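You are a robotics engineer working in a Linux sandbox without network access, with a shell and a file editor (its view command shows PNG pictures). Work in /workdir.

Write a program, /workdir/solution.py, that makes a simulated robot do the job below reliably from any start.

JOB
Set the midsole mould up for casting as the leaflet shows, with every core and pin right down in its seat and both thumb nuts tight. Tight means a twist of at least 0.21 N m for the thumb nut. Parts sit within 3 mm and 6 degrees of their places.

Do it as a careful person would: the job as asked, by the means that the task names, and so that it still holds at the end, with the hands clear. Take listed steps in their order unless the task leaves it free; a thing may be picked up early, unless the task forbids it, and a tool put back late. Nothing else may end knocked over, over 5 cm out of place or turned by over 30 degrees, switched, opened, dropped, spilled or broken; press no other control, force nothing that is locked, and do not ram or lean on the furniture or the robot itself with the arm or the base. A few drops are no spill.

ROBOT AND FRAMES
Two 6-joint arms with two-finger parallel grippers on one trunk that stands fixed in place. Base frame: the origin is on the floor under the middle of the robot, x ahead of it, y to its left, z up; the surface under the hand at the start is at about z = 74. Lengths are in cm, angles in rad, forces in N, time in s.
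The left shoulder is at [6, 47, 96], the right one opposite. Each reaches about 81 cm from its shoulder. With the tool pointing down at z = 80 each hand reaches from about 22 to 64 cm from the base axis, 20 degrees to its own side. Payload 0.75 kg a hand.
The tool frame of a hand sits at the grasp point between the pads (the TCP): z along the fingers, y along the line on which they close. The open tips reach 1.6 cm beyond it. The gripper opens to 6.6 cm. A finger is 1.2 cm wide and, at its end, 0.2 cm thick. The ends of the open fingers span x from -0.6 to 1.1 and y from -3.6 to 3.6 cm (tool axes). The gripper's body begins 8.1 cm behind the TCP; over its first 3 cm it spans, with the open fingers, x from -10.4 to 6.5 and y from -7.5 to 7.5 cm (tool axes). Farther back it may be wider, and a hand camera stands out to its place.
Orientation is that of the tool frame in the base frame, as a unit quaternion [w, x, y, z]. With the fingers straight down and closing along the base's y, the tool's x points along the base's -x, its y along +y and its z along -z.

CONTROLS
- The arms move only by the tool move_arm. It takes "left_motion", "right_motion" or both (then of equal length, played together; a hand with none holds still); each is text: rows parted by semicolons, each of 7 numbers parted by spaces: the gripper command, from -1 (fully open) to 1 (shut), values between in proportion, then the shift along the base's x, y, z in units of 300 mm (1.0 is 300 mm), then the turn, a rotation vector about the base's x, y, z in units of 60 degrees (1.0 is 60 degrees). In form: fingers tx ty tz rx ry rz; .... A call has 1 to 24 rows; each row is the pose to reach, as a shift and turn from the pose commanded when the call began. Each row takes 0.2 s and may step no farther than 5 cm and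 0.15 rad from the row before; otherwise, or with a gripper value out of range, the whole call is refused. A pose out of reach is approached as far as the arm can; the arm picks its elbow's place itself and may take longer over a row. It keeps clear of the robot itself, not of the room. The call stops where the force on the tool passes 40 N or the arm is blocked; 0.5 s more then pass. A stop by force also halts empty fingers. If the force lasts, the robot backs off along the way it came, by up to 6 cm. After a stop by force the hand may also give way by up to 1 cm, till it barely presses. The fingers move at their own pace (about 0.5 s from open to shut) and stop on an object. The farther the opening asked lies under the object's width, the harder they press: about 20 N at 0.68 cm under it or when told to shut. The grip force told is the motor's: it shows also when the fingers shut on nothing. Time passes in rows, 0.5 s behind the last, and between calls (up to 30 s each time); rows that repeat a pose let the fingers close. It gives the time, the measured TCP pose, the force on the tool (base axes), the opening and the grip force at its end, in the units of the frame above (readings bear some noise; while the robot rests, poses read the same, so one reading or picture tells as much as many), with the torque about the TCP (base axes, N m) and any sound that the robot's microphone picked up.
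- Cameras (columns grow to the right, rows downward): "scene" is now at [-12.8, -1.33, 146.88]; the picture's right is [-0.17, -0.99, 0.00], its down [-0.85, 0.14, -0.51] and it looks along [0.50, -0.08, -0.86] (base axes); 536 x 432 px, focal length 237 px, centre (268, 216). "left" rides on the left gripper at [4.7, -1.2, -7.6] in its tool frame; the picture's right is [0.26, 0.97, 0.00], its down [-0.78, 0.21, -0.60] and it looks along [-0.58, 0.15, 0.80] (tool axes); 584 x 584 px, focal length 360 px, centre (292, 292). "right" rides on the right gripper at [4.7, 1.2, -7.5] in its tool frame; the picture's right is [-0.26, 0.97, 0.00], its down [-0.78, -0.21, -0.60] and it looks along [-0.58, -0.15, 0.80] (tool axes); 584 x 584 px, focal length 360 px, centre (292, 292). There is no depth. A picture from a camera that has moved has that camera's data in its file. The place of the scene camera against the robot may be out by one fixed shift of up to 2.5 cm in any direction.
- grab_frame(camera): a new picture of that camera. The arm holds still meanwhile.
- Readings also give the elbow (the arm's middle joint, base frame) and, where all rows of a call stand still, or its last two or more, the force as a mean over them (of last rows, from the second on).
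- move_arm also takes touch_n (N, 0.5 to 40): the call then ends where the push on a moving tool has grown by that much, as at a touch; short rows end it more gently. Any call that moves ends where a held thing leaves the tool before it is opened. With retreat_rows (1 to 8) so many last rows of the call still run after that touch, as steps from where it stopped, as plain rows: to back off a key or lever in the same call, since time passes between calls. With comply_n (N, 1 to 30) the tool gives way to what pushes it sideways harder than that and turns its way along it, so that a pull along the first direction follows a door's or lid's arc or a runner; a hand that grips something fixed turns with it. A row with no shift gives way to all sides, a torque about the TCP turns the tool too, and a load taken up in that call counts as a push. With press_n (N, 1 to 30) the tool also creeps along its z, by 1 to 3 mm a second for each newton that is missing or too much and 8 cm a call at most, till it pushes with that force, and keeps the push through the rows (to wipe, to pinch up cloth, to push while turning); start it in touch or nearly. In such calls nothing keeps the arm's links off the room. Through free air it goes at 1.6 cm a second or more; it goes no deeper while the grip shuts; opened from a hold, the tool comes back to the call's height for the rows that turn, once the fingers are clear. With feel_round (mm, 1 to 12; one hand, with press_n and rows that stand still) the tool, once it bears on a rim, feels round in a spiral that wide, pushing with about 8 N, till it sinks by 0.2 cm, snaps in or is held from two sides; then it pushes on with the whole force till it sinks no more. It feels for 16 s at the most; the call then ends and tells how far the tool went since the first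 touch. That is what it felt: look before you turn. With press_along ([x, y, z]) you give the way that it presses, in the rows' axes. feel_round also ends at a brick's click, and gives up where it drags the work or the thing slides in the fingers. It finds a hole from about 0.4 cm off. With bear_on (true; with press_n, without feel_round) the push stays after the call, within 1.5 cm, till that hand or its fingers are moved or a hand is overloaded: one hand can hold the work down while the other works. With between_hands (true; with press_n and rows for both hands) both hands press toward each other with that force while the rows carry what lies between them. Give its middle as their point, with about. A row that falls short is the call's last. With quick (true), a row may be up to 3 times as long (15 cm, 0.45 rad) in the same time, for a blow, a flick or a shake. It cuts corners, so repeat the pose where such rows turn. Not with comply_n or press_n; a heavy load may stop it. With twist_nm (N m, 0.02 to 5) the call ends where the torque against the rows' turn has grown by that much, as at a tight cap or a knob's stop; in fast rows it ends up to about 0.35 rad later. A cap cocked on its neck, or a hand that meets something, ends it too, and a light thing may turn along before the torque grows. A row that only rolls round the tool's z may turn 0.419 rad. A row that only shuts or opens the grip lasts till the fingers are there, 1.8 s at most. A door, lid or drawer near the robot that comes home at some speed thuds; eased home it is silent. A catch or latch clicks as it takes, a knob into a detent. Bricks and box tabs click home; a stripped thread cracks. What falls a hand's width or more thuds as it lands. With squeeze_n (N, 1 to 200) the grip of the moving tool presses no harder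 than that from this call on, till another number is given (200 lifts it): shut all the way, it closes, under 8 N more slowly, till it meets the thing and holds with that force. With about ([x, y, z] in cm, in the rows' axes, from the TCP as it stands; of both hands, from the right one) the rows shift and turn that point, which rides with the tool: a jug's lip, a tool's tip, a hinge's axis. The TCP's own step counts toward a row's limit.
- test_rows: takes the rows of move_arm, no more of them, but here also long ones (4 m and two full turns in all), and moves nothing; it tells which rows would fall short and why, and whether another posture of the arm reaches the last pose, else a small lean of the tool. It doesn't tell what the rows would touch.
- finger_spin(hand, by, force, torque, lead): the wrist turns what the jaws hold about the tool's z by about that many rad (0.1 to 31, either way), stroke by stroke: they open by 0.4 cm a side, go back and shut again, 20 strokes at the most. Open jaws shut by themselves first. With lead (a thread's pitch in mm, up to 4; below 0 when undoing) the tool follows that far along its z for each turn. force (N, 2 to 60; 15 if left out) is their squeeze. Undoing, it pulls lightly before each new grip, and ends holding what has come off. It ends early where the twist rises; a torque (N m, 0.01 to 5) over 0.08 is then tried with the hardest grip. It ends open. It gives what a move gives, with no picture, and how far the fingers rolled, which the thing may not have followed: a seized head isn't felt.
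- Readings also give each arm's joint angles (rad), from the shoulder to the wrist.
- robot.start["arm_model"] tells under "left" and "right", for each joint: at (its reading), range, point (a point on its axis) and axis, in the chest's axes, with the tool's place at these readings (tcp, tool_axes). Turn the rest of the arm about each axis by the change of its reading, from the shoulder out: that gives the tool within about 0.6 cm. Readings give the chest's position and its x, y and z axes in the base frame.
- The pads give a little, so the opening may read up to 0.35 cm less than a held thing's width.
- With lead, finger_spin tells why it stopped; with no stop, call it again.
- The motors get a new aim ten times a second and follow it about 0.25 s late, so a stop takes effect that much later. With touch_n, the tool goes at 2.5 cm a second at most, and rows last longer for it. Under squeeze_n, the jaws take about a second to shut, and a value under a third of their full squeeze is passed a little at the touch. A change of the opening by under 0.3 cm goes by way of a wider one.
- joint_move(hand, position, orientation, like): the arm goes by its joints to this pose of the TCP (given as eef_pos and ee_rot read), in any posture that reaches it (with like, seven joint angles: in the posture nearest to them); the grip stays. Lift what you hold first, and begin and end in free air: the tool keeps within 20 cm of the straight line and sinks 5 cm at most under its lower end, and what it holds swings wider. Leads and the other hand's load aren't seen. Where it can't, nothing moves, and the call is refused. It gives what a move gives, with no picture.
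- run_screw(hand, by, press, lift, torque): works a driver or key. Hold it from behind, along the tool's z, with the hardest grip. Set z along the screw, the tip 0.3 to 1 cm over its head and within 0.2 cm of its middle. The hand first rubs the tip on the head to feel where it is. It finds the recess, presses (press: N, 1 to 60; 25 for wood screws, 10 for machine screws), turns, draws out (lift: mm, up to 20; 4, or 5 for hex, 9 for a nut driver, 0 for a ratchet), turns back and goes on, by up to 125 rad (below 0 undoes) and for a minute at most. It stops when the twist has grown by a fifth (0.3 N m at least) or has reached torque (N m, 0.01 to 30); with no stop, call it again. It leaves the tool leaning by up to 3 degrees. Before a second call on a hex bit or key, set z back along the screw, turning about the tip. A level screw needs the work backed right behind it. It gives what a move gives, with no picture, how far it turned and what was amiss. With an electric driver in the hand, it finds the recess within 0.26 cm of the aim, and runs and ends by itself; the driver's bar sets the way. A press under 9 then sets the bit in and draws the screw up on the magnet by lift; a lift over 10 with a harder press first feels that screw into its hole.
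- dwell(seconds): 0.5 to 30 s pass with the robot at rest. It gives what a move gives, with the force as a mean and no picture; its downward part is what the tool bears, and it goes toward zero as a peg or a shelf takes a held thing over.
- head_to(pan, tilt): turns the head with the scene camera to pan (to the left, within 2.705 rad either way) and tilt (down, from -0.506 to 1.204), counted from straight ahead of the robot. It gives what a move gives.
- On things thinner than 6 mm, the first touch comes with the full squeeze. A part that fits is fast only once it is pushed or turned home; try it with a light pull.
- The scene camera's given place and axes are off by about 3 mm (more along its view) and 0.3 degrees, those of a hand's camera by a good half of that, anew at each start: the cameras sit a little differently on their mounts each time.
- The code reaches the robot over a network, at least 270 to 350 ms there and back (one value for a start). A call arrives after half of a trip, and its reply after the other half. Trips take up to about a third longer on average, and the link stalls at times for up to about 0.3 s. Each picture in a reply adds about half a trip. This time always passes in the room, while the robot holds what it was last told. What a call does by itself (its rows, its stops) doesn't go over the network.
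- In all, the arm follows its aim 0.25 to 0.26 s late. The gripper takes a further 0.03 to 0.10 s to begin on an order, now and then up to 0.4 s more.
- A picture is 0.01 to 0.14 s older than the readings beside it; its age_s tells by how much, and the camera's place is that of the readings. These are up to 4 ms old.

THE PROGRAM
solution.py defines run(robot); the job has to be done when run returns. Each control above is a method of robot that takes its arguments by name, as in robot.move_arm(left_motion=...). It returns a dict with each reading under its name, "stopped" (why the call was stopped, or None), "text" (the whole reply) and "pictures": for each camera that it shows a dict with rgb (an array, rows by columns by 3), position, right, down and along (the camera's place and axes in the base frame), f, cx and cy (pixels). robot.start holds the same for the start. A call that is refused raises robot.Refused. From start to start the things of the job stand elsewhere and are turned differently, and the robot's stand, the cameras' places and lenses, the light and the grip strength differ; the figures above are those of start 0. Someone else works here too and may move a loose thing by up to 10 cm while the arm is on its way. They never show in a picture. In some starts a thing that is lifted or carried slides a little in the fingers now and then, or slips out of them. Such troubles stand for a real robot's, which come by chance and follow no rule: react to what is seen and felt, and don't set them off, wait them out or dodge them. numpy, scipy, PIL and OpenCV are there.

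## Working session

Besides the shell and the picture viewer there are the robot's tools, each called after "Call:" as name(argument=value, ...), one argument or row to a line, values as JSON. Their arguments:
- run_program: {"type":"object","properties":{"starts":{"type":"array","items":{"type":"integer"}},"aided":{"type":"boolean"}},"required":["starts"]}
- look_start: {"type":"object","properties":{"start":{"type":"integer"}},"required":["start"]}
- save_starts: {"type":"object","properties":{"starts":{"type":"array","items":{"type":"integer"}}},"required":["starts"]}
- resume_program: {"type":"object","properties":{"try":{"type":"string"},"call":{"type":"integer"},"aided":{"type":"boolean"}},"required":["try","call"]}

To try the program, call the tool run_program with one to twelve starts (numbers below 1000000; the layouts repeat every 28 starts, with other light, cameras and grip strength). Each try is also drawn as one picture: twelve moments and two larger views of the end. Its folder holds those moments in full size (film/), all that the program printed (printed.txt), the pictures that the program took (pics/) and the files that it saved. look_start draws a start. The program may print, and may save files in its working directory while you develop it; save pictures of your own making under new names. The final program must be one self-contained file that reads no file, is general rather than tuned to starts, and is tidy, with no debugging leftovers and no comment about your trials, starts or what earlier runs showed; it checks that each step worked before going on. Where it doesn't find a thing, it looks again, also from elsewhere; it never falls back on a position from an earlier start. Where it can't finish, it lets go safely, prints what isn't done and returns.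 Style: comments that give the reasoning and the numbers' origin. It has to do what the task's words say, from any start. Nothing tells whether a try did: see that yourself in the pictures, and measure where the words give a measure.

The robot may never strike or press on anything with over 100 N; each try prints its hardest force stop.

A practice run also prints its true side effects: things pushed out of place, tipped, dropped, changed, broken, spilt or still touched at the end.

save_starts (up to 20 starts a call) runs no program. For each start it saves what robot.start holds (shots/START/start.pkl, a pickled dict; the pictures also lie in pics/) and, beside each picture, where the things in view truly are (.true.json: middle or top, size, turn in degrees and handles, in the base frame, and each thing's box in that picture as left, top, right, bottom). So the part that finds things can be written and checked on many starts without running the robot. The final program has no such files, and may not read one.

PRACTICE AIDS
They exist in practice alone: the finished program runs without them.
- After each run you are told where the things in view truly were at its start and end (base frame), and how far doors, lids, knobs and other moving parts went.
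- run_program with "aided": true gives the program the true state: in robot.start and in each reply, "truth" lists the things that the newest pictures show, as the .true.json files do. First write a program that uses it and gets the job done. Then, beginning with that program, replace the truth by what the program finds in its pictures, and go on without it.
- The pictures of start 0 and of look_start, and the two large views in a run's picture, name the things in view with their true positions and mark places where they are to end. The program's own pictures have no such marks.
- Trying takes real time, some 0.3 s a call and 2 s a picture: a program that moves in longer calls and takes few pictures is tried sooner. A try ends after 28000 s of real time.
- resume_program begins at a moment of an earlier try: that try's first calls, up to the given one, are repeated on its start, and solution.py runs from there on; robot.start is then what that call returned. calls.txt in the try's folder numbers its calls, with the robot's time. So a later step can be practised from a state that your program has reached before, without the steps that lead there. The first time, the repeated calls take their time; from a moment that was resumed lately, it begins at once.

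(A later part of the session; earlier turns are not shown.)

```bash
cd /workdir; cat src/00_head* src/40_arm*
```

```text
"""Sets the midsole mould up for casting, in the order of its leaflet.

Lengths are in cm and angles in rad. A pose is a 4 x 4 matrix; a twist is a shift and a rotation vector.
"""
import cv2
import numpy as np
from scipy.interpolate import CubicSpline
from scipy.spatial import ConvexHull
from scipy.spatial.transform import Rotation


class Setback(Exception):
    """A step didn't go as planned. The job then looks again and tries anew."""


class Lost(Setback):
    """A part is no longer at the place where it was."""

    def __init__(self, place, message):
        super().__init__(message)
        self.place = place


class Missing(Setback):
    """Trying anew wouldn't help."""


# ---------------------------------------------------------------- poses

UP = np.array([0.0, 0.0, 1.0])


def unit(v):
    v = np.asarray(v, float)
    return v / np.maximum(np.linalg.norm(v, axis=-1, keepdims=True), 1e-9)


def rotm(vector):
    return cv2.Rodrigues(np.array(vector, float))[0]


def rotv(matrix):
    return Rotation.from_matrix(matrix).as_rotvec()


def wrap(angle, period=2 * np.pi):
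    return (angle + period / 2) % period - period / 2


def pose(place=(0, 0, 0), rotation=np.eye(3)):
    T = np.eye(4)
    T[:3, :3], T[:3, 3] = rotation, place
    return T


def upright(place, yaw=0.0):
    return pose(place, rotm(UP * yaw))


def inv(T):
    return pose(-T[:3, :3].T @ T[:3, 3], T[:3, :3].T)


def apply(T, points):
    return np.asarray(points, float) @ T[:3, :3].T + T[:3, 3]


def raised(T, height):
    return pose(UP * height) @ T


def twist(x):
    return pose(x[:3], rotm(x[3:]))


def untwist(T):
    return np.r_[T[:3, 3], rotv(T[:3, :3])]


def adjoint(T):
    """Turns a small twist in T's own frame into the same twist in the frame that T is given in."""
    R = T[:3, :3]
    return np.block([[R, np.cross(T[:3, 3], R.T).T], [np.zeros((3, 3)), R]])


def between(A, B, share):
    turn = rotv(B[:3, :3] @ A[:3, :3].T)
    return pose(A[:3, 3] + share * (B[:3, 3] - A[:3, 3]), rotm(share * turn) @ A[:3, :3])


def yaw_of(T):
    return np.arctan2(T[1, 0], T[0, 0])


def lean_of(T):
    return np.arccos(np.clip(T[2, 2], -1, 1))


def apart(A, B):
    return np.linalg.norm(A[:3, 3] - B[:3, 3])


def spread(*deviations):
    return np.diag(np.square(np.array(deviations, float)))


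# ---------------------------------------------------------------- the arms

class Chain:
    """An arm's joints: waist, shoulder, elbow, forearm roll, wrist pitch and wrist roll. Their signs are those
    of the right arm; lengths come from the robot's own arm model."""

    USED = [0, 1, 3, 4, 5, 6]
    AXES = np.eye(3)[[2, 1, 1, 0, 1, 0]]
    TOOL_AXES = rotm((0, np.pi / 2, 0))

    def __init__(self, start, side):
        model = start["arm_model"][side]
        at, points, axes, limits = (np.array(model[key])[self.USED] for key in ("at", "point", "axis", "range"))
        self.shoulder = points[1] + start["chest position"]
        upper, fore, hand = points[2] - points[1], points[4] - points[2], np.array(model["tcp"]) - points[4]
        self.signs = np.sign([axes[0, 2], 1, 1, axes[3] @ fore, 1, axes[5] @ hand])
        self.low, self.high = np.sort(limits * self.signs[:, None], axis=1).T
        self.lengths = np.linalg.norm([upper, fore, hand], axis=1)
        # The upper arm is crooked forward, so this is also the elbow's reading when the arm is straight.
        self.crook = np.arctan2(np.cross(UP, upper) @ axes[1], upper[2]) - at[1]
        up, forward = self.lengths[0] * np.cos(self.crook), self.lengths[0] * np.sin(self.crook)
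        self.links = np.array([(0, 0, 0), (forward, 0, up), (self.lengths[1], 0, 0), (0, 0, 0),
                               (self.lengths[2], 0, 0), (0, 0, 0)])

    def walk(self, q):
        """The tool's pose, and each joint's place and axis."""
        R, place, places, axes = np.eye(3), self.shoulder, [], []
        for axis, link, angle in zip(self.AXES, self.links, q - [0, 0, np.pi / 2, 0, 0, 0]):
            places.append(place)
            axes.append(R @ axis)
            R = R @ rotm(axis * angle)
            place = place + R @ link
        return pose(place, R @ self.TOOL_AXES), np.array(places), np.array(axes)

    def forward(self, q):
        return self.walk(q)[0]

    def inverse(self, T):
        """The joints for one pose or many, with the elbow up and the wrist bent down; NaN beyond the arm's length."""
        upper, fore, hand = self.lengths
        x, y, z = np.moveaxis(T[..., :3, 3] - hand * T[..., :3, 2] - self.shoulder, -1, 0)
        cos_bend = (x * x + y * y + z * z - upper ** 2 - fore ** 2) / (2 * upper * fore)
        bend, waist = np.arccos(np.where(np.abs(cos_bend) <= 1, cos_bend, np.nan)), np.arctan2(y, x)
        lean = np.arctan2(np.hypot(x, y), z) - np.arctan2(fore * np.sin(bend), upper + fore * cos_bend)
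        c, s, level, down = np.cos(waist), np.sin(waist), np.sin(lean + bend), -np.cos(lean + bend)
        forearm = np.stack([c * level, s * level, -down, -s, c, 0 * c, c * down, s * down, level], -1)
        W = forearm.reshape(c.shape + (3, 3)) @ T[..., :3, :3] @ self.TOOL_AXES.T
        return np.stack([waist, lean - self.crook, bend + self.crook, np.arctan2(W[..., 1, 0], -W[..., 2, 0]),
                         np.arccos(np.clip(W[..., 0, 0], -1, 1)), np.arctan2(W[..., 0, 1], W[..., 0, 2])], -1)


class Arm:
    """One arm with its camera. Its joints read up to 3 degrees wrong, so it learns from pictures of the mould where
    its hand really is. All poses that it takes and gives are real ones."""

    # Friction lets each joint trail its command by SLACK in the direction it last moved; weight pulls it down by SAG.
    SLACK = np.array([3.0, 16.0, 7.0, 5.0, 5.0, 6.0]) / 1000
    SAG = np.array([0.0, 15.0, 5.0, 0.0, -10.0, 0.0]) / 1000
    FULL_WIDTH = 6.6

    def __init__(self, robot, side):
        self.robot, self.side, self.chain = robot, side, Chain(robot.start, side)
        self.reading = robot.start
        self.opening = self.FULL_WIDTH
        self.trail = np.zeros(6)            # where each joint is in its slack, from -1 to 1
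        self.excess = np.zeros(6)           # how far the command lies beyond that, when the hand bears on something
        self.q = self.read_joints()
        self.given_mount = inv(self.chain.forward(self.q)) @ View(robot.start["pictures"][side]).camera
        self.mount = self.given_mount
        self.mount_cov = spread(0.17, 0.17, 0.17, 0.003, 0.003, 0.003)
        self.body = np.vstack([solid.dots(1.5) for solid in body_solids(np.sign(self.mount[1, 3]))])
        # The errors: six joint offsets, a twist of the camera, and a shift of the shoulder against the mould.
        self.errors = np.zeros(15)
        self.errors_cov = spread(*[0.04] * 6, *[0.2] * 3, *[0.004] * 3, 2.0, 2.0, 0.3)
        self.calibrated = self.mounted = self.parked = False
        self.load = self.load_width = None  # the part in the fingers
        self.gripped = self.held = None     # its pose in the tool's frame: as it was gripped, and as it was last seen

    # ---- where the hand is

    def read_joints(self):
        """Joint readings have three decimals; the tool's place is told more finely, so it trims them."""
        q = np.array(self.reading[self.side + "_joint angles"])[Chain.USED] * self.chain.signs
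        T, places, axes = self.chain.walk(q)
        slope = np.cross(axes, T[:3, 3] - places).T
        miss = self.reading[self.side + "_eef_pos"] - T[:3, 3]
        return q + slope.T @ np.linalg.solve(slope @ slope.T + 100 * np.eye(3), miss)

    def camera_at(self, q):
        errors = self.errors
        return pose(errors[12:]) @ self.chain.forward(q + errors[:6]) @ self.given_mount @ twist(errors[6:12])

    def tool_at(self, q):
        return self.camera_at(q) @ inv(self.mount)

    def joints_for(self, T):
        errors = self.errors
        read = pose(-errors[12:]) @ T @ (self.mount @ inv(self.given_mount @ twist(errors[6:12])))
        return self.chain.inverse(read) - errors[:6]

    def strain(self, q):
        """How awkward postures are (infinite if they won't do). Near a straight elbow or wrist, small moves of the
        tool take large ones of the joints and come out coarse."""
        elbow, roll, wrist, spin = np.moveaxis(q, -1, 0)[2:]
        room = np.minimum(q - self.chain.low, self.chain.high - q).min(-1)
        fine = (room > 0.05) & (elbow > 0.56) & (wrist > 0.25)
        strain = (np.maximum(1.0 - elbow, 0) ** 2 + np.maximum(0.6 - wrist, 0) ** 2) / 0.1
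        strain += np.maximum(0.15 - room, 0) ** 2 / 0.005
        return np.where(fine, strain + 0.25 * roll ** 2 + 0.08 * spin ** 2, np.inf)

    @property
    def tool(self):
        return self.tool_at(self.q)

    @property
    def width(self):
        return self.reading[self.side + "_width"]

    @property
    def force(self):
        return np.array(self.reading[self.side + "_ft_force"])

    @property
    def torque(self):
        return np.array(self.reading[self.side + "_ft_torque"])

    def bearing(self, point):
        return np.arctan2(point[1] - self.chain.shoulder[1], point[0] - self.chain.shoulder[0])

    def camera_slope(self, q):
        """How the errors move the camera, as twists in its own frame."""
        camera = self.camera_at(q)
        _, places, axes = self.chain.walk(q + self.errors[:6])
        back = camera[:3, :3].T
        joints = np.vstack([back @ np.cross(axes, camera[:3, 3] - places - self.errors[12:]).T, back @ axes.T])
        return np.hstack([joints, np.eye(6), np.vstack([back, np.zeros((3, 3))])])

    # What the joint offsets leave unexplained: about 0.7 mm and 0.1 degrees.
    REST = spread(0.07, 0.07, 0.07, 0.002, 0.002, 0.002)

    def doubt(self, view, T):
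        """The covariance that a thing at T seems to have in a view, because the hand's pose is unsure."""
        slope, A = self.camera_slope(view.q), adjoint(inv(T) @ view.camera)
        return A @ (slope @ self.errors_cov @ slope.T + self.REST) @ A.T

    def learn(self, view, fit, real, real_cov=np.zeros((6, 6))):
        """A Kalman step: a thing that is really at one pose showed at another. Moves the view and the fit along."""
        in_camera = inv(view.camera) @ fit.T
        A = adjoint(inv(in_camera))
        noise = np.linalg.inv(A.T @ fit.info @ A + 1e-2 * np.eye(6)) + self.REST
        noise += adjoint(in_camera) @ real_cov @ adjoint(in_camera).T
        before = self.errors
        for _ in range(3):
            slope = self.camera_slope(view.q)
            miss = untwist(inv(self.camera_at(view.q)) @ real @ inv(in_camera))
            gain = self.errors_cov @ slope.T @ np.linalg.inv(slope @ self.errors_cov @ slope.T + noise)
            self.errors = before + gain @ (miss + slope @ (self.errors - before))
        self.errors_cov = (np.eye(15) - gain @ slope) @ self.errors_cov
        view.camera = self.camera_at(view.q)
        fit.T = view.camera @ in_camera

    def look(self):
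        """A picture from the hand. Its camera data tell the joints' present readings."""
        view = View(self.robot.grab_frame(camera=self.side)["pictures"][self.side])
        _, places, axes = self.chain.walk(self.q)
        read = self.chain.forward(self.q) @ self.given_mount
        slope = np.vstack([np.cross(axes, read[:3, 3] - places).T, 20 * axes.T])
        miss = np.r_[view.camera[:3, 3] - read[:3, 3], 20 * rotv(view.camera[:3, :3] @ read[:3, :3].T)]
        self.note(self.q + np.linalg.solve(slope.T @ slope + np.eye(6), slope.T @ miss), np.zeros(6))
        view.q, view.camera = self.q, self.camera_at(self.q)
        view.hand = view.depth = view.depth_of([solid.at(self.tool) for solid in finger_solids(self.width)])
        return view

    def measure_mount(self, view):
        """Finds the open fingers in a picture, and so the camera's place on the hand."""
        hand, table = view.hand, finger_edges(self.width)
        view.depth = np.full_like(hand, 1e3)
        expected = view.camera @ inv(self.mount)
        A = adjoint(self.mount)
        fit = view.fit(lambda eye: table, expected, A @ self.mount_cov @ A.T, rounds=((24, 3.0),) + View.WIDE)
        view.depth = hand
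        if fit.share > 0.6:
            self.mount, self.mounted = inv(fit.T) @ view.camera, True

    # ---- moving

    def note(self, q, commanded):
        """Keeps track of the slack, from how far the joints were told to move and how far they did."""
        moved = q - self.q
        trail = np.clip(self.trail + (commanded - moved) / self.SLACK, -1, 1)
        self.trail = np.where((np.abs(moved) > 0.006) & (moved * commanded > 0), np.sign(moved), trail)
        self.q = q

    def command(self):
        """The joints that the arm is being told to hold, as near as they can be known."""
        return self.q - self.SAG + self.trail * self.SLACK

    def send(self, changes, hold=1, bear=False, **options):
        """Changes the commanded joints by each of these amounts in turn, and holds the last for some rows. With bear,
        the hand is expected to be held back; the next move then first takes back what the joints didn't follow."""
        start = self.command()
        poses = [self.chain.forward(start + self.excess)]
        for change in list(changes) + [changes[-1]] * hold:
            previous, goal = poses[-1], self.chain.forward(start + change)
            step = untwist(inv(previous) @ goal)
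            count = int(max(np.linalg.norm(step[:3]) / 4.8, np.linalg.norm(step[3:]) / 0.145)) + 1
            poses += [between(previous, goal, (k + 1) / count) for k in range(count)]
        for k in range(1, len(poses), 24):
            origin = poses[k - 1]
            rows = [np.r_[1 - 2 * self.opening / self.FULL_WIDTH, (T[:3, 3] - origin[:3, 3]) / 30,
                          rotv(T[:3, :3] @ origin[:3, :3].T) / (np.pi / 3)] for T in poses[k:k + 24]]
            text = "; ".join(" ".join(f"{value:.6f}" for value in row) for row in rows)
            self.reading = self.robot.move_arm(**{self.side + "_motion": text}, **options)
            if self.reading["stopped"]:
                break
        self.note(self.read_joints(), changes[-1])
        self.excess = start + changes[-1] - self.command() if bear else np.zeros(6)
        if self.reading["stopped"]:
            # After a stop the robot takes the measured pose for its command.
            self.trail, self.excess = np.clip(self.SAG / self.SLACK, -1, 1), np.zeros(6)
            if "twist_nm" not in options:
                raise Setback(self.reading["stopped"])

    def follow(self, path, hold=1, **options):
        """Goes through a list of joint values. Each joint's command leads by its slack, so that it starts on time."""
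        path = np.vstack([self.q, path])
        if np.isnan(path).any():
            raise Setback("the way leads out of reach")
        trails = [self.trail]
        for lead in np.clip(np.diff(path, axis=0) / 0.002, -1, 1):
            trails.append(trails[-1] + np.abs(lead) * (np.sign(lead) - trails[-1]))
        commands = path + np.array(trails) * self.SLACK
        self.send(commands[1:] - commands[0], hold, **options)
        if not self.reading["stopped"]:
            trail = np.where(np.ptp(path, axis=0) > 0.006, trails[-1], self.trail)
            self.excess += (self.trail - trail) * self.SLACK * options.get("bear", False)
            self.trail = trail

    def shift(self, point, *goals, step=0.5, **options):
        """Takes a point that rides with the tool straight to each goal in turn. The robot follows small turns only
        to about half a degree, so these rows don't turn; they are found by playing the joints' slack through."""
        start, q = self.command(), self.q
        origin, stops = self.chain.forward(start), [apply(self.tool, point), *goals]
        marks = np.vstack([np.linspace(a, b, min(int(np.linalg.norm(b - a) / step) + 1, 18 // len(goals)) + 1)[1:]
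                           for a, b in zip(stops, goals)])
        offset, aim, changes = np.zeros(3), start, []
        for mark in marks:
            reached = q
            for _ in range(25):
                miss = mark - apply(self.tool_at(reached), point)
                further = self.chain.inverse(pose(offset + 0.8 * miss) @ origin)
                if np.linalg.norm(miss) < 0.01 or np.isnan(further).any():
                    break
                offset, aim = offset + 0.8 * miss, further
                reached = np.clip(q, aim + self.SAG - self.SLACK, aim + self.SAG + self.SLACK)
            q = reached
            changes.append(aim - start)
        self.send(changes, 2, **options)

    def settle(self, point, goal, tolerance, tries, leeway=0.15):
        """Corrects until the point is over the goal. The shoulder's friction allows less care in height."""
        for _ in range(tries):
            miss = goal - apply(self.tool, point)
            if np.linalg.norm(miss[:2]) < tolerance and abs(miss[2]) < leeway:
                break
            self.shift(point, goal - UP * np.clip(miss[2], -leeway / 2, leeway / 2))

    def line(self, start, end, step):
        """The joint values along a straight way."""
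        x = untwist(inv(start) @ end)
        count = int(max(np.linalg.norm(x[:3]) / step, np.linalg.norm(x[3:]) / (0.04 * step))) + 1
        return self.joints_for(np.array([between(start, end, (k + 1) / count) for k in range(count)]))

    def arc(self, start, end, step):
        """The joint values along a way on which all joints turn evenly, with the hand kept from dipping."""
        ends = self.joints_for(np.array([start, end]))
        if np.isnan(ends).any():
            return ends
        poses = [self.tool_at(q) for q in np.linspace(*ends, 9)]
        moves = np.array([untwist(inv(A) @ B) for A, B in zip(poses, poses[1:])])
        count = int(8 * max(np.linalg.norm(moves[:, :3], axis=1).max() / step,
                            np.linalg.norm(moves[:, 3:], axis=1).max() / (0.04 * step))) + 1
        # The first and last rows are shorter, so that what is carried isn't jerked.
        shares = np.r_[0.4, np.arange(1, count), count - 0.4, count] / count
        path = ends[0] + shares[:, None] * (ends[1] - ends[0])
        poses = np.array([self.tool_at(q) for q in path])
        poses[:, 2, 3] = start[2, 3] + shares * (end[2, 3] - start[2, 3])
        level = self.joints_for(poses)
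        return np.where(np.isfinite(self.strain(level))[:, None], level, path)

    def slide(self, T, step=1.0):
        self.follow(self.line(self.tool, T, step), 2)

    def grip(self, opening):
        self.opening = opening
        self.send([np.zeros(6)], 2)

    def check_load(self):
        if self.load is not None and self.width < self.load_width - 0.5:
            raise Setback(f"the {self.load.kind.name} has slipped out")
```

```bash
cd /workdir; cat src/70_hands* 
```

```text
# ---------------------------------------------------------------- handling

class Hands:
    """What the two hands can do at the bench. One works at a time; the other waits by its shoulder."""

    def __init__(self, robot):
        self.robot, self.bench = robot, Bench()
        self.arms = [Arm(robot, "right"), Arm(robot, "left")]
        self.landmark = mould_edges         # the plate's edges take over once it is on
        self.seen = np.eye(4)               # how the mould was off its known pose in the last picture

    # ---- getting about

    def go(self, T):
        self.arm.parked = False
        self.arm.follow(plan_way(self.bench, self.arm, T), 2)
        self.arm.check_load()

    def park(self, arm):
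        """Beside the bench, the hand hides nothing from the head and is out of the other's way."""
        if not arm.parked:
            shoulder = arm.chain.shoulder
            T = pose(shoulder + (21, -3 * np.sign(shoulder[1]), 3), tool_axes(0))
            arm.follow(arm.arc(arm.tool, T, 3.5) if self.bench.rack is None else plan_way(self.bench, arm, T), 2)
            arm.parked = True

    def use(self, arm):
        for other in self.arms:
            if other is not arm:
                self.park(other)
        self.arm = arm
        if not arm.calibrated:
            self.calibrate()

    def view_of(self, point, distance, slant=0.8, side=0.0):
        """Looks at a point with whichever hand does so more easily; None if neither can."""
        choices = [(*viewpoint(self.bench, arm, point, distance, slant, side), arm) for arm in self.arms]
        cost, T, arm = min(choices, key=lambda choice: choice[0] + 1.5 * (choice[2] is not self.arm))
        if T is None:
            return None
        if not arm.calibrated:
            self.use(arm)
            return self.view_of(point, distance, slant, side)
        self.use(arm)
        self.go(T)
        return self.sight()

    # ---- seeing

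    def overview(self, pan=-0.15, tilt=0.8):
        for arm in self.arms:
            self.park(arm)
        self.robot.head_to(pan=pan, tilt=tilt)
        return View(self.robot.grab_frame(camera="scene")["pictures"]["scene"])

    def calibrate(self):
        """Three pictures of the mould, in unlike postures, tell the joints' errors."""
        arm, bench = self.arm, self.bench
        inward, good = -np.sign(arm.chain.shoulder[1]), 0
        arm.opening = arm.FULL_WIDTH
        for distance, slant, side in ((26, 0.7, 0.0), (18, 0.9, 0.6), (18, 1.1, -0.6), (22, 0.5, -0.3), (22, 1.0, 0.3)):
            T = viewpoint(bench, arm, bench.mould[:3, 3], distance, slant, side * inward)[1]
            if T is None:
                continue
            self.go(T)
            view = arm.look()
            if not arm.mounted:
                arm.measure_mount(view)
            view.blocked_by(self.clutter())
            # From the head, the mould's two ends are hard to tell apart.
            unsure = not good and not any(other.calibrated for other in self.arms)
            poses = [bench.mould, bench.mould @ upright((0, 0, 0), np.pi)][:1 + unsure]
            fit, T = max(((view.find(self.landmark, T, arm.doubt(view, T), 0.03 if good else 0.14), T) for T in poses),
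                         key=lambda pair: pair[0].count)
            if fit.share > 0.55 and fit.count > 60:
                bench.mould, good = T, good + 1
                arm.learn(view, fit, T)
            if good >= 3 and arm.mounted:
                arm.calibrated = True
                return
        raise Setback(f"the {arm.side} camera can't make out the mould")

    def clutter(self):
        """The parts that may hide the edges of the mould and the rack."""
        covered = self.landmark is not mould_edges
        return [hull for part in self.bench.parts if not (part.kind is PLATE and covered) for hull in part.hulls]

    def sight(self):
        """A picture from the hand. The mould and the rack are bolted down, so they also tell where the hand is."""
        arm, bench = self.arm, self.bench
        view = arm.look()
        if arm.load is not None:
            arm.load.T = arm.tool @ arm.held
        view.blocked_by(self.clutter())
        fit = view.fit(self.landmark, bench.mould, arm.doubt(view, bench.mould))
        self.seen = np.eye(4)
        if fit.share > 0.55 and fit.count > 25:
            arm.learn(view, fit, bench.mould)
            self.seen = fit.T @ inv(bench.mould)
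        elif apart(view.camera, bench.rack) < 35 and bench.rack_known:
            loose = spread(0.15, 0.15, 0.03, 0.001, 0.001, 0.003)
            fit = view.fit(rack_edges, bench.rack, arm.doubt(view, bench.rack) + loose)
            if fit.share > 0.55 and fit.count > 25:
                arm.learn(view, fit, bench.rack, loose)
                bench.move_rack(levelled(fit.T, bench.rack[2, 3]))
        if arm.load is not None:
            self.see_load(view)
        return view

    def see_rack(self):
        bench = self.bench
        for slant, side in ((0.8, 0.0), (0.6, 0.6), (1.0, -0.6)):
            view = self.view_of(bench.rack[:3, 3], 22, slant, side)
            if view is not None:
                view.blocked_by([])
                loose = spread(1, 1, 0.03, 0.001, 0.001, 0.03)
                fit = view.find(rack_edges, bench.rack, self.arm.doubt(view, bench.rack) + loose, 0.1)
                if fit.share > 0.55 and fit.count > 40:
                    self.arm.learn(view, fit, bench.rack, loose)
                    bench.move_rack(levelled(fit.T, bench.rack[2, 3]))
                    bench.rack_known = True
                    bench.notice(view)
                    return
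        raise Setback("the rack can't be made out")

    def see_load(self, view):
        """Finds the part in the fingers. Where it was gripped is known better than one picture can tell, so that
        is given up only if the part has clearly slid."""
        arm, kind = self.arm, self.arm.load.kind
        view.blocked_by([solid for solid in self.bench.solids(arm.load, MOULD_PIECES) if solid.radius > 5])
        tool, A = view.camera @ inv(arm.mount), adjoint(inv(arm.gripped) @ pose(TIP - 0.4 * UP))
        expected = tool @ arm.gripped
        fit = view.fit(kind.edges, expected, A @ spread(0.08, 0.05, 0.08, 0.01, 0.015, 0.02) @ A.T, rounds=View.WIDE[1:])
        steps = np.arange(-0.9, 0.91, 0.15)
        pivot = pose(TIP - 0.4 * UP)
        poses = [tool @ pose((x, 0, z)) @ pivot @ twist((0, 0, 0, 0, lean, 0)) @ inv(pivot) @ arm.gripped
                 for x in steps for z in steps for lean in (-0.3, -0.15, 0, 0.15, 0.3)]
        slid = view.best_fit(kind.edges, expected, A @ spread(0.4, 0.06, 0.4, 0.015, 0.12, 0.03) @ A.T,
                             [expected] + view.best_of(kind.edges, poses, 2.0, 3, 0.3))
        if slid.count > 1.12 * fit.count + 2:
            fit, arm.gripped = slid, inv(tool) @ slid.T
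        if fit.share < 0.35:
            raise Setback(f"the {kind.name} doesn't show in the fingers")
        arm.held, arm.load.T = inv(tool) @ fit.T, fit.T

    # ---- taking and leaving

    def take(self, move):
        self.use(move.arm)
        arm, bench, part, kind = self.arm, self.bench, move.part, move.part.kind
        part.T = part.T @ move.take_turn
        planned = part.T
        rise = apply(part.T, kind.body.points)[:, 2].max() + 1.5 - apply(part.T @ move.grip, TIP)[2]
        arm.opening = move.width + SPARE
        self.go(raised(part.T @ move.grip, rise))
        for _ in range(3):
            view = self.sight()
            there = bench.measure(view, part, arm.doubt(view, part.T), 0.4 if part.racked else 1.2)
            if not there:
                bench.parts.remove(part)
            bench.notice(view)
            if not there or part not in bench.parts:
                raise Lost(planned[:3, 3], f"the {kind.name} isn't where it was")
            aim = part.T @ move.grip
            if apart(part.T, planned) > 1.0 or clearance(aim, hand_dots(arm, arm.opening), bench.solids(part), move.level) < 0:
                raise Setback(f"the {kind.name} calls for another grip")
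            miss = untwist(inv(raised(aim, rise)) @ arm.tool)
            if np.linalg.norm(miss[:3]) < 1.0 and np.linalg.norm(miss[3:]) < 0.04:
                break
            arm.slide(raised(aim, rise))
        tip = apply(aim, TIP)
        arm.shift(TIP, tip + UP * (rise - 0.4), tip)
        arm.settle(TIP, tip, 0.1, 3)
        if np.linalg.norm(apply(arm.tool, TIP) - tip) > 0.45:
            raise Setback(f"the fingers don't get down to the {kind.name}")
        arm.grip(0)
        # The pads give by about 0.15; the nut's flats and corners differ by 0.2.
        if not -0.45 < arm.width - move.width < 0.2:
            raise Setback(f"the fingers didn't close on the {kind.name}")
        held = inv(arm.tool) @ part.T
        held[1, 3] -= apply(held, kind.body.middle)[1]
        arm.load, arm.held, arm.gripped, arm.load_width = part, held, held, arm.width
        lift = max(2.0, bench.level_under(part.middle, part) + 1.5 - apply(part.T, kind.dots)[:, 2].min())
        part.loose = part.racked = False
        arm.shift(TIP, apply(arm.tool, TIP) + UP * lift)
        arm.check_load()
        self.sight()

    def let_go(self, part=None):
        """Opens the fingers and lifts them clear of the part that they were on."""
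        arm = self.arm
        if arm.load is not None:
            part, arm.load = arm.load, None
            part.T, part.loose = arm.tool @ arm.held, True
        top = apply(arm.tool, TIP)[2] + 1.0 if part is None else apply(part.T, part.kind.body.points)[:, 2].max()
        arm.grip(arm.opening or min(arm.width + SPARE, arm.FULL_WIDTH))
        arm.shift(TIP, np.r_[apply(arm.tool, TIP)[:2], top + 1.8])

    def hover(self, goal, height):
        """Brings the part in the hand over a goal and turns it true. Gives the goal as the last picture shows it."""
        arm = self.arm
        for _ in range(4):
            self.sight()
            target = self.seen @ goal
            turn = rotv(target[:3, :3].T @ arm.load.T[:3, :3])
            if not arm.load.kind.period:
                target = target @ upright((0, 0, 0), turn[2])
                turn[2] = 0
            if np.linalg.norm(turn) < (0.012 if arm.load.kind is PLATE else 0.025):
                break
            arm.slide(raised(target, height) @ inv(arm.held))
        return target

    def lay(self, goal):
        arm, part = self.arm, self.arm.load
        self.go(raised(goal, 1.8) @ inv(arm.held))
        self.hover(goal, 1.8)
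        arm.shift(arm.held[:3, 3], goal[:3, 3] - 0.35 * UP, step=0.25, bear=True)
        self.let_go()
        part.T = pose((*part.T[:2, 3], goal[2, 3]), goal[:3, :3])

    def insert(self, goal, depth):
        """Lowers the part in the hand into a seat so deep. A part that lands on the rim is lifted, looked at and
        tried again, each time a little to another side. The joints yield about 1 N for each mm that the command
        lies too deep, and a steel pin slides in the fingers at 8 N, so it is pushed in by stages."""
        arm, kind = self.arm, self.arm.load.kind
        self.go(raised(goal, depth + 1.4) @ inv(arm.held))
        for attempt in range(7):
            target = self.hover(goal, depth + 1.2)[:3, 3]
            foot, aside = arm.held[:3, 3], (attempt > 1) * 0.08 * apply(upright((0, 0, 0), 2.4 * attempt), (1, 0, 0))
            above = target + aside + UP * (depth + 0.45)
            arm.shift(foot, above)
            arm.settle(foot, above, 0.04, 4, 0.25)
            for height in np.r_[np.arange(depth - 0.6, 0.1, -0.7), -0.35]:
                arm.shift(foot, target + aside * (height > depth - 0.7) + UP * height, step=0.2, bear=True)
                left = apply(arm.tool, foot)[2] - target[2]
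                if left > max(height, 0) + 0.22:
                    arm.shift(foot, target + UP * (height - 0.2), step=0.2, bear=True)
                    left = apply(arm.tool, foot)[2] - target[2]
                if left > max(height, 0) + 0.22:
                    break
            else:
                return
            arm.shift(foot, target + UP * (depth + 1.0))
            arm.check_load()
        raise Setback(f"the {kind.name} doesn't go in")
```

```bash
cd /workdir; cat src/80_job*
```

```text
# ---------------------------------------------------------------- the job

class Seat:
    """A place in the mould: the height of the part's foot there, and how far it has to go in."""

    def __init__(self, kind, place, height, depth):
        self.kind, self.offset, self.depth = kind, pose((*place, height)), depth
        self.part, self.done = None, False


def leaflet_steps():
    top = PLATE_THICKNESS
    return [[Seat(ARCH, ARCH_SEAT, -1.3, 0.5)],
            [Seat(BALL, BALL_SEAT, -1.2, 0.4)],
            [Seat(HEEL, HEEL_SEAT, -1.2, 0.4)],
            [Seat(GUIDE, place, -1.8, 1.8) for place in GUIDE_HOLES],
            [Seat(PLATE, (0, 0), 0.0, 2.6)],
            [Seat(NUT, place, top, 1.2) for place in STUDS],
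            [Seat(PIN, place, top - PIN.neck, PIN.neck) for place in PIN_HOLES],
            [Seat(BUSH, SPRUE_HOLE, top - BUSH.neck, BUSH.neck)]]


class Job(Hands):
    def __init__(self, robot):
        super().__init__(robot)
        self.steps = leaflet_steps()
        self.last_seen = None

    # ---- finding

    def survey(self):
        bench = self.bench
        for pan, tilt in ((-0.15, 0.8), (0.15, 0.7), (-0.45, 0.9), (0.5, 0.8)):
            view = self.overview(pan, tilt)
            if bench.lay_out(view):
                break
        else:
            raise Setback("the mould and the rack aren't to be seen")
        bench.find_plate(view)
        bench.notice(view)
        self.use(min(self.arms, key=lambda arm: np.linalg.norm(bench.rack[:3, 3] - arm.chain.shoulder)))
        self.see_rack()

    def at_hand(self, kind):
        return [part for part in self.bench.parts if part.kind is kind and part.loose and not part.vague]

    def inspect(self, kind):
        """Has a close look at what might be such a part, until one is."""
        bench = self.bench
        for _ in range(8):
            vague = [part for part in bench.parts if part.vague and part.kind.hue == kind.hue and part.failures < 3 and
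                     (part.kind is PLATE) == (kind is PLATE)]
            if self.at_hand(kind) or not vague:
                break
            part = min(vague, key=lambda part: np.linalg.norm(part.middle - self.arm.chain.shoulder) + 10 * part.failures)
            slant, side = ((0.8, 0.0), (0.4, 0.5), (0.7, -0.7))[part.failures]
            part.failures += 1
            view = self.view_of(part.middle, 22 if kind is PLATE else 17, slant, side)
            if view is not None and kind is PLATE:
                view.blocked_by(bench.screens(part))
                poses = [part.T, part.T @ upright((0, 0, 0), np.pi)]
                fit = max((view.find(PLATE.edges, T, self.arm.doubt(view, T) + resting(T, T[:3, 3], 1.5, 0.04, 0.003, 0.1),
                                     0.12) for T in poses), key=lambda fit: fit.count)
                if fit.share > 0.6:
                    part.T, part.vague, part.failures = fit.T, False, 0
            elif view is not None:
                bench.notice(view)
        return self.at_hand(kind)

    def sweep(self, kind, points, near):
        """Looks at these points with the hands' cameras, the nearest first, until such a part turns up."""
        while len(points) and not self.inspect(kind):
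            point = points[np.linalg.norm(points - near, axis=1).argmin()]
            view = self.view_of(point, 21, 0.4)
            done = np.linalg.norm(points - point, axis=1) < (6 if view is None else 2)
            if view is not None:
                self.bench.notice(view)
                done |= self.bench.shows(view, points) & (np.linalg.norm(points - view.camera[:3, 3], axis=1) < 32)
            points = points[~done]
        return self.inspect(kind)

    def find(self, kind):
        """The loose parts of a kind. Where none is known, it looks where one was last seen, then from the head,
        then where the head can't see, and then everywhere."""
        bench = self.bench
        if self.inspect(kind):
            return self.at_hand(kind)
        near = bench.mould[:3, 3] if self.last_seen is None else self.last_seen
        points = np.array([(x, y, bench.level_under(np.array([x, y, 0.0])) + 1.0)
                           for x, y in View.GRID[::8, ::8][bench.top[::8, ::8]]])
        points = points[LEAFLET_WEDGE.at(bench.leaflet).gap(points) > 0]
        if self.last_seen is not None and kind is not PLATE:
            if self.sweep(kind, points[np.linalg.norm((points - near)[:, :2], axis=1) < 8], near):
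                return self.at_hand(kind)
        view = self.overview()
        bench.notice(view)
        if kind is PLATE:
            bench.find_plate(view)
        elif not self.sweep(kind, points[~bench.shows(view, points)], near):
            self.sweep(kind, points, near)
        if not self.inspect(kind):
            raise Missing(f"no {kind.name} is to be found")
        return self.at_hand(kind)

    def study(self, part):
        """An oval's turn shows well only at a slant, and from two sides."""
        for side in (0.7, -0.7, 0.0):
            if part.yaw_doubt < 0.018:
                break
            view = self.view_of(part.middle, 14, 0.95, side)
            if view is not None and not self.bench.measure(view, part, self.arm.doubt(view, part.T)):
                self.bench.parts.remove(part)
                self.bench.notice(view)
                raise Lost(part.middle, f"the {part.kind.name} isn't where it was")

    # ---- one seat

    def height_in(self, view, seat):
        """How high a picture shows a seat's part to stand over its place; None if it doesn't show it there."""
        part, T = seat.part, self.seen @ self.bench.mould @ seat.offset
        T = T @ upright((0, 0, 0), yaw_of(inv(T) @ part.T))
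        view.blocked_by(self.bench.screens(part))
        starts = [raised(T, height) for height in np.arange(0, seat.depth + 0.1, 0.3)]
        cov = resting(T, T[:3, 3], 0.05, 0.5, 0.01, part.yaw_doubt)
        fit = view.best_fit(part.kind.edges, T, cov, starts)
        if fit.share < 0.5:
            return None
        part.T = inv(self.seen) @ fit.T
        return fit.T[2, 3] - T[2, 3]

    def bring(self, seat):
        """Takes a part to its seat, or one stage on the way there."""
        bench, kind = self.bench, seat.kind
        parts = self.find(kind)
        if kind in (BALL, HEEL):
            self.study(parts[0])
        move = plan_move(bench, self.arms, parts, bench.mould @ seat.offset, seat.depth + 1.4)
        if move is None:
            raise Missing(f"the {kind.name} can't be gripped where it lies")
        arm, part, goal = move.arm, move.part, move.goal
        part.failures += 1
        self.take(move)
        part.failures -= 1
        if not move.final:
            return self.lay(goal)
        if kind is PLATE:
            # The plate will hide the mould, so the hand takes its bearings short of it.
            self.go(raised(pose(-10 * unit(arm.tool[:3, 0] * (-1, -1, 0))) @ goal, 5.0) @ inv(arm.held))
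            self.sight()
        if kind is NUT:
            self.start_thread(goal, seat.depth)
        else:
            self.insert(goal, seat.depth)
        self.let_go()
        part.loose, seat.part, self.last_seen = False, part, None
        if kind is PLATE:
            self.landmark = PLATE.edges

    def fill(self, seat):
        if seat.part is None:
            self.bring(seat)
        if seat.part is not None:
            if seat.kind is NUT:
                self.tighten(seat)
            self.confirm(seat)
            seat.done = True

    def confirm(self, seat):
        part = seat.part
        height = self.height_in(self.sight(), seat)
        if height is None or height > 0.18:
            view = self.view_of(part.middle, 13, 0.9, 0.5)
            height = None if view is None else self.height_in(view, seat)
        if height is None or height > 0.18:
            part.loose, seat.part = True, None
            raise Setback(f"the {part.kind.name} isn't down in its seat")

    # ---- the thumb nuts

    def start_thread(self, goal, depth):
        """Sets the nut on its stud and gives it a first turn, bearing down so that the thread takes."""
        arm, centre = self.arm, goal[:3, 3]
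        goals = swung(raised(goal, THREAD), centre, np.arange(0, 0.9, 0.1))
        strains = arm.strain(arm.joints_for(goals @ inv(arm.held)))
        self.insert(goals[np.cumprod(strains <= strains[0] + 0.7).sum() - 1], depth - THREAD)
        path = arm.joints_for(swung(raised(arm.tool, -0.4), apply(arm.tool, arm.held[:3, 3]), -np.arange(0, 1.7, 0.1)))
        count = max(1, np.cumprod(arm.strain(path) < 3).sum())
        arm.follow(path[:count], bear=True)

    def tighten(self, seat):
        """Runs the nut down stroke by stroke, and then turns it on until the fingers ride up on its corners."""
        arm, nut, centre = self.arm, seat.part, apply(self.bench.mould, seat.offset[:3, 3])
        # The hand strays by up to 0.6 on its way back round the nut.
        opening = NUT.width + 1.7
        first, span = plan_stroke(self.bench, arm, nut, centre, opening)
        turns, pad = np.linspace(0, -span, int(span / 0.11) + 1), TIP - 0.35 * UP
        arm.opening = opening
        self.go(raised(first, THREAD + 2.0))
        height, turned, look_at = THREAD, 0.0, 0.0
        # A little over six turns take a nut down.
        while turned < 3 * 2 * np.pi * THREAD / PITCH:
            if turned >= look_at:
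                height = self.height_in(self.sight(), seat)
                if height is None:
                    nut.loose, seat.part = True, None
                    raise Setback("the thumb nut has come off its stud")
                height, look_at = np.clip(height, 0, THREAD), turned + 2 * np.pi
                poses = self.seen @ swung(first, centre, turns)
            grip = apply(raised(poses[0], height), pad)
            arm.settle(pad, grip, 0.12, 3, 0.2)
            arm.grip(0)
            if not -0.45 < arm.width - NUT.width < 0.2:
                raise Setback("the fingers didn't close on the thumb nut")
            stroke = raised(poses, height - 0.25 * (height > THREAD - 0.2))
            if height < 0.15 and look_at == np.inf:
                if self.wrench(stroke):
                    return self.let_go(nut)
            else:
                arm.follow(arm.joints_for(stroke), bear=True, twist_nm=0.25)
                if arm.reading["stopped"]:
                    look_at = np.inf if height < 0.15 else 0.0
            done = np.argmin([np.linalg.norm(rotv(T[:3, :3].T @ arm.tool[:3, :3])) for T in stroke])
            turned += max(-turns[done], 0.5)
            height = max(0, height + turns[done] * PITCH / (2 * np.pi))
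            arm.grip(opening)
            arm.follow(arm.joints_for(raised(poses[done::-1], height + 0.1)))
        raise Missing("the thumb nut doesn't come tight")

    def wrench(self, stroke):
        """Turns in small steps; tells whether the nut withstood the grip. Prising the fingers open on its corners
        takes over 0.35 N m; the wrist's own friction reads as about 0.1 N m."""
        arm, least = self.arm, np.inf
        for q in arm.joints_for(stroke[1:]):
            least = min(least, arm.width)
            arm.follow([q], 2, bear=True)
            if arm.width > least + 0.09 and arm.torque[2] > 0.33:
                return True
        return False

    def recover(self):
        arm = self.arm
        if arm.load is not None and arm.width < arm.load_width - 0.5:
            self.last_seen = apply(arm.tool, TIP)
            self.bench.parts.remove(arm.load)
            arm.load = None
        if arm.load is None:
            return self.let_go()
        arm.shift(TIP, apply(arm.tool, TIP) + 2.5 * UP)
        self.lay(plan_aside(self.bench, arm))

    def work(self):
        self.survey()
        for seats in self.steps:
            # The hand leans over what is nearer to it, so far seats come first.
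            for seat in sorted(seats, key=lambda seat: -apart(self.bench.mould @ seat.offset, pose(self.arm.chain.shoulder))):
                for _ in range(8):
                    try:
                        self.fill(seat)
                    except Missing:
                        raise
                    except (Setback, self.robot.Refused) as setback:
                        print(setback)
                        if isinstance(setback, Lost):
                            self.last_seen = setback.place
                        self.recover()
                    if seat.done:
                        break
                else:
                    raise Missing(f"the {seat.kind.name} couldn't be seated")


def run(robot):
    job = Job(robot)
    try:
        job.work()
    except (Setback, robot.Refused) as setback:
        print("Not done:", setback)
    for arm in job.arms:
        job.park(arm)
```

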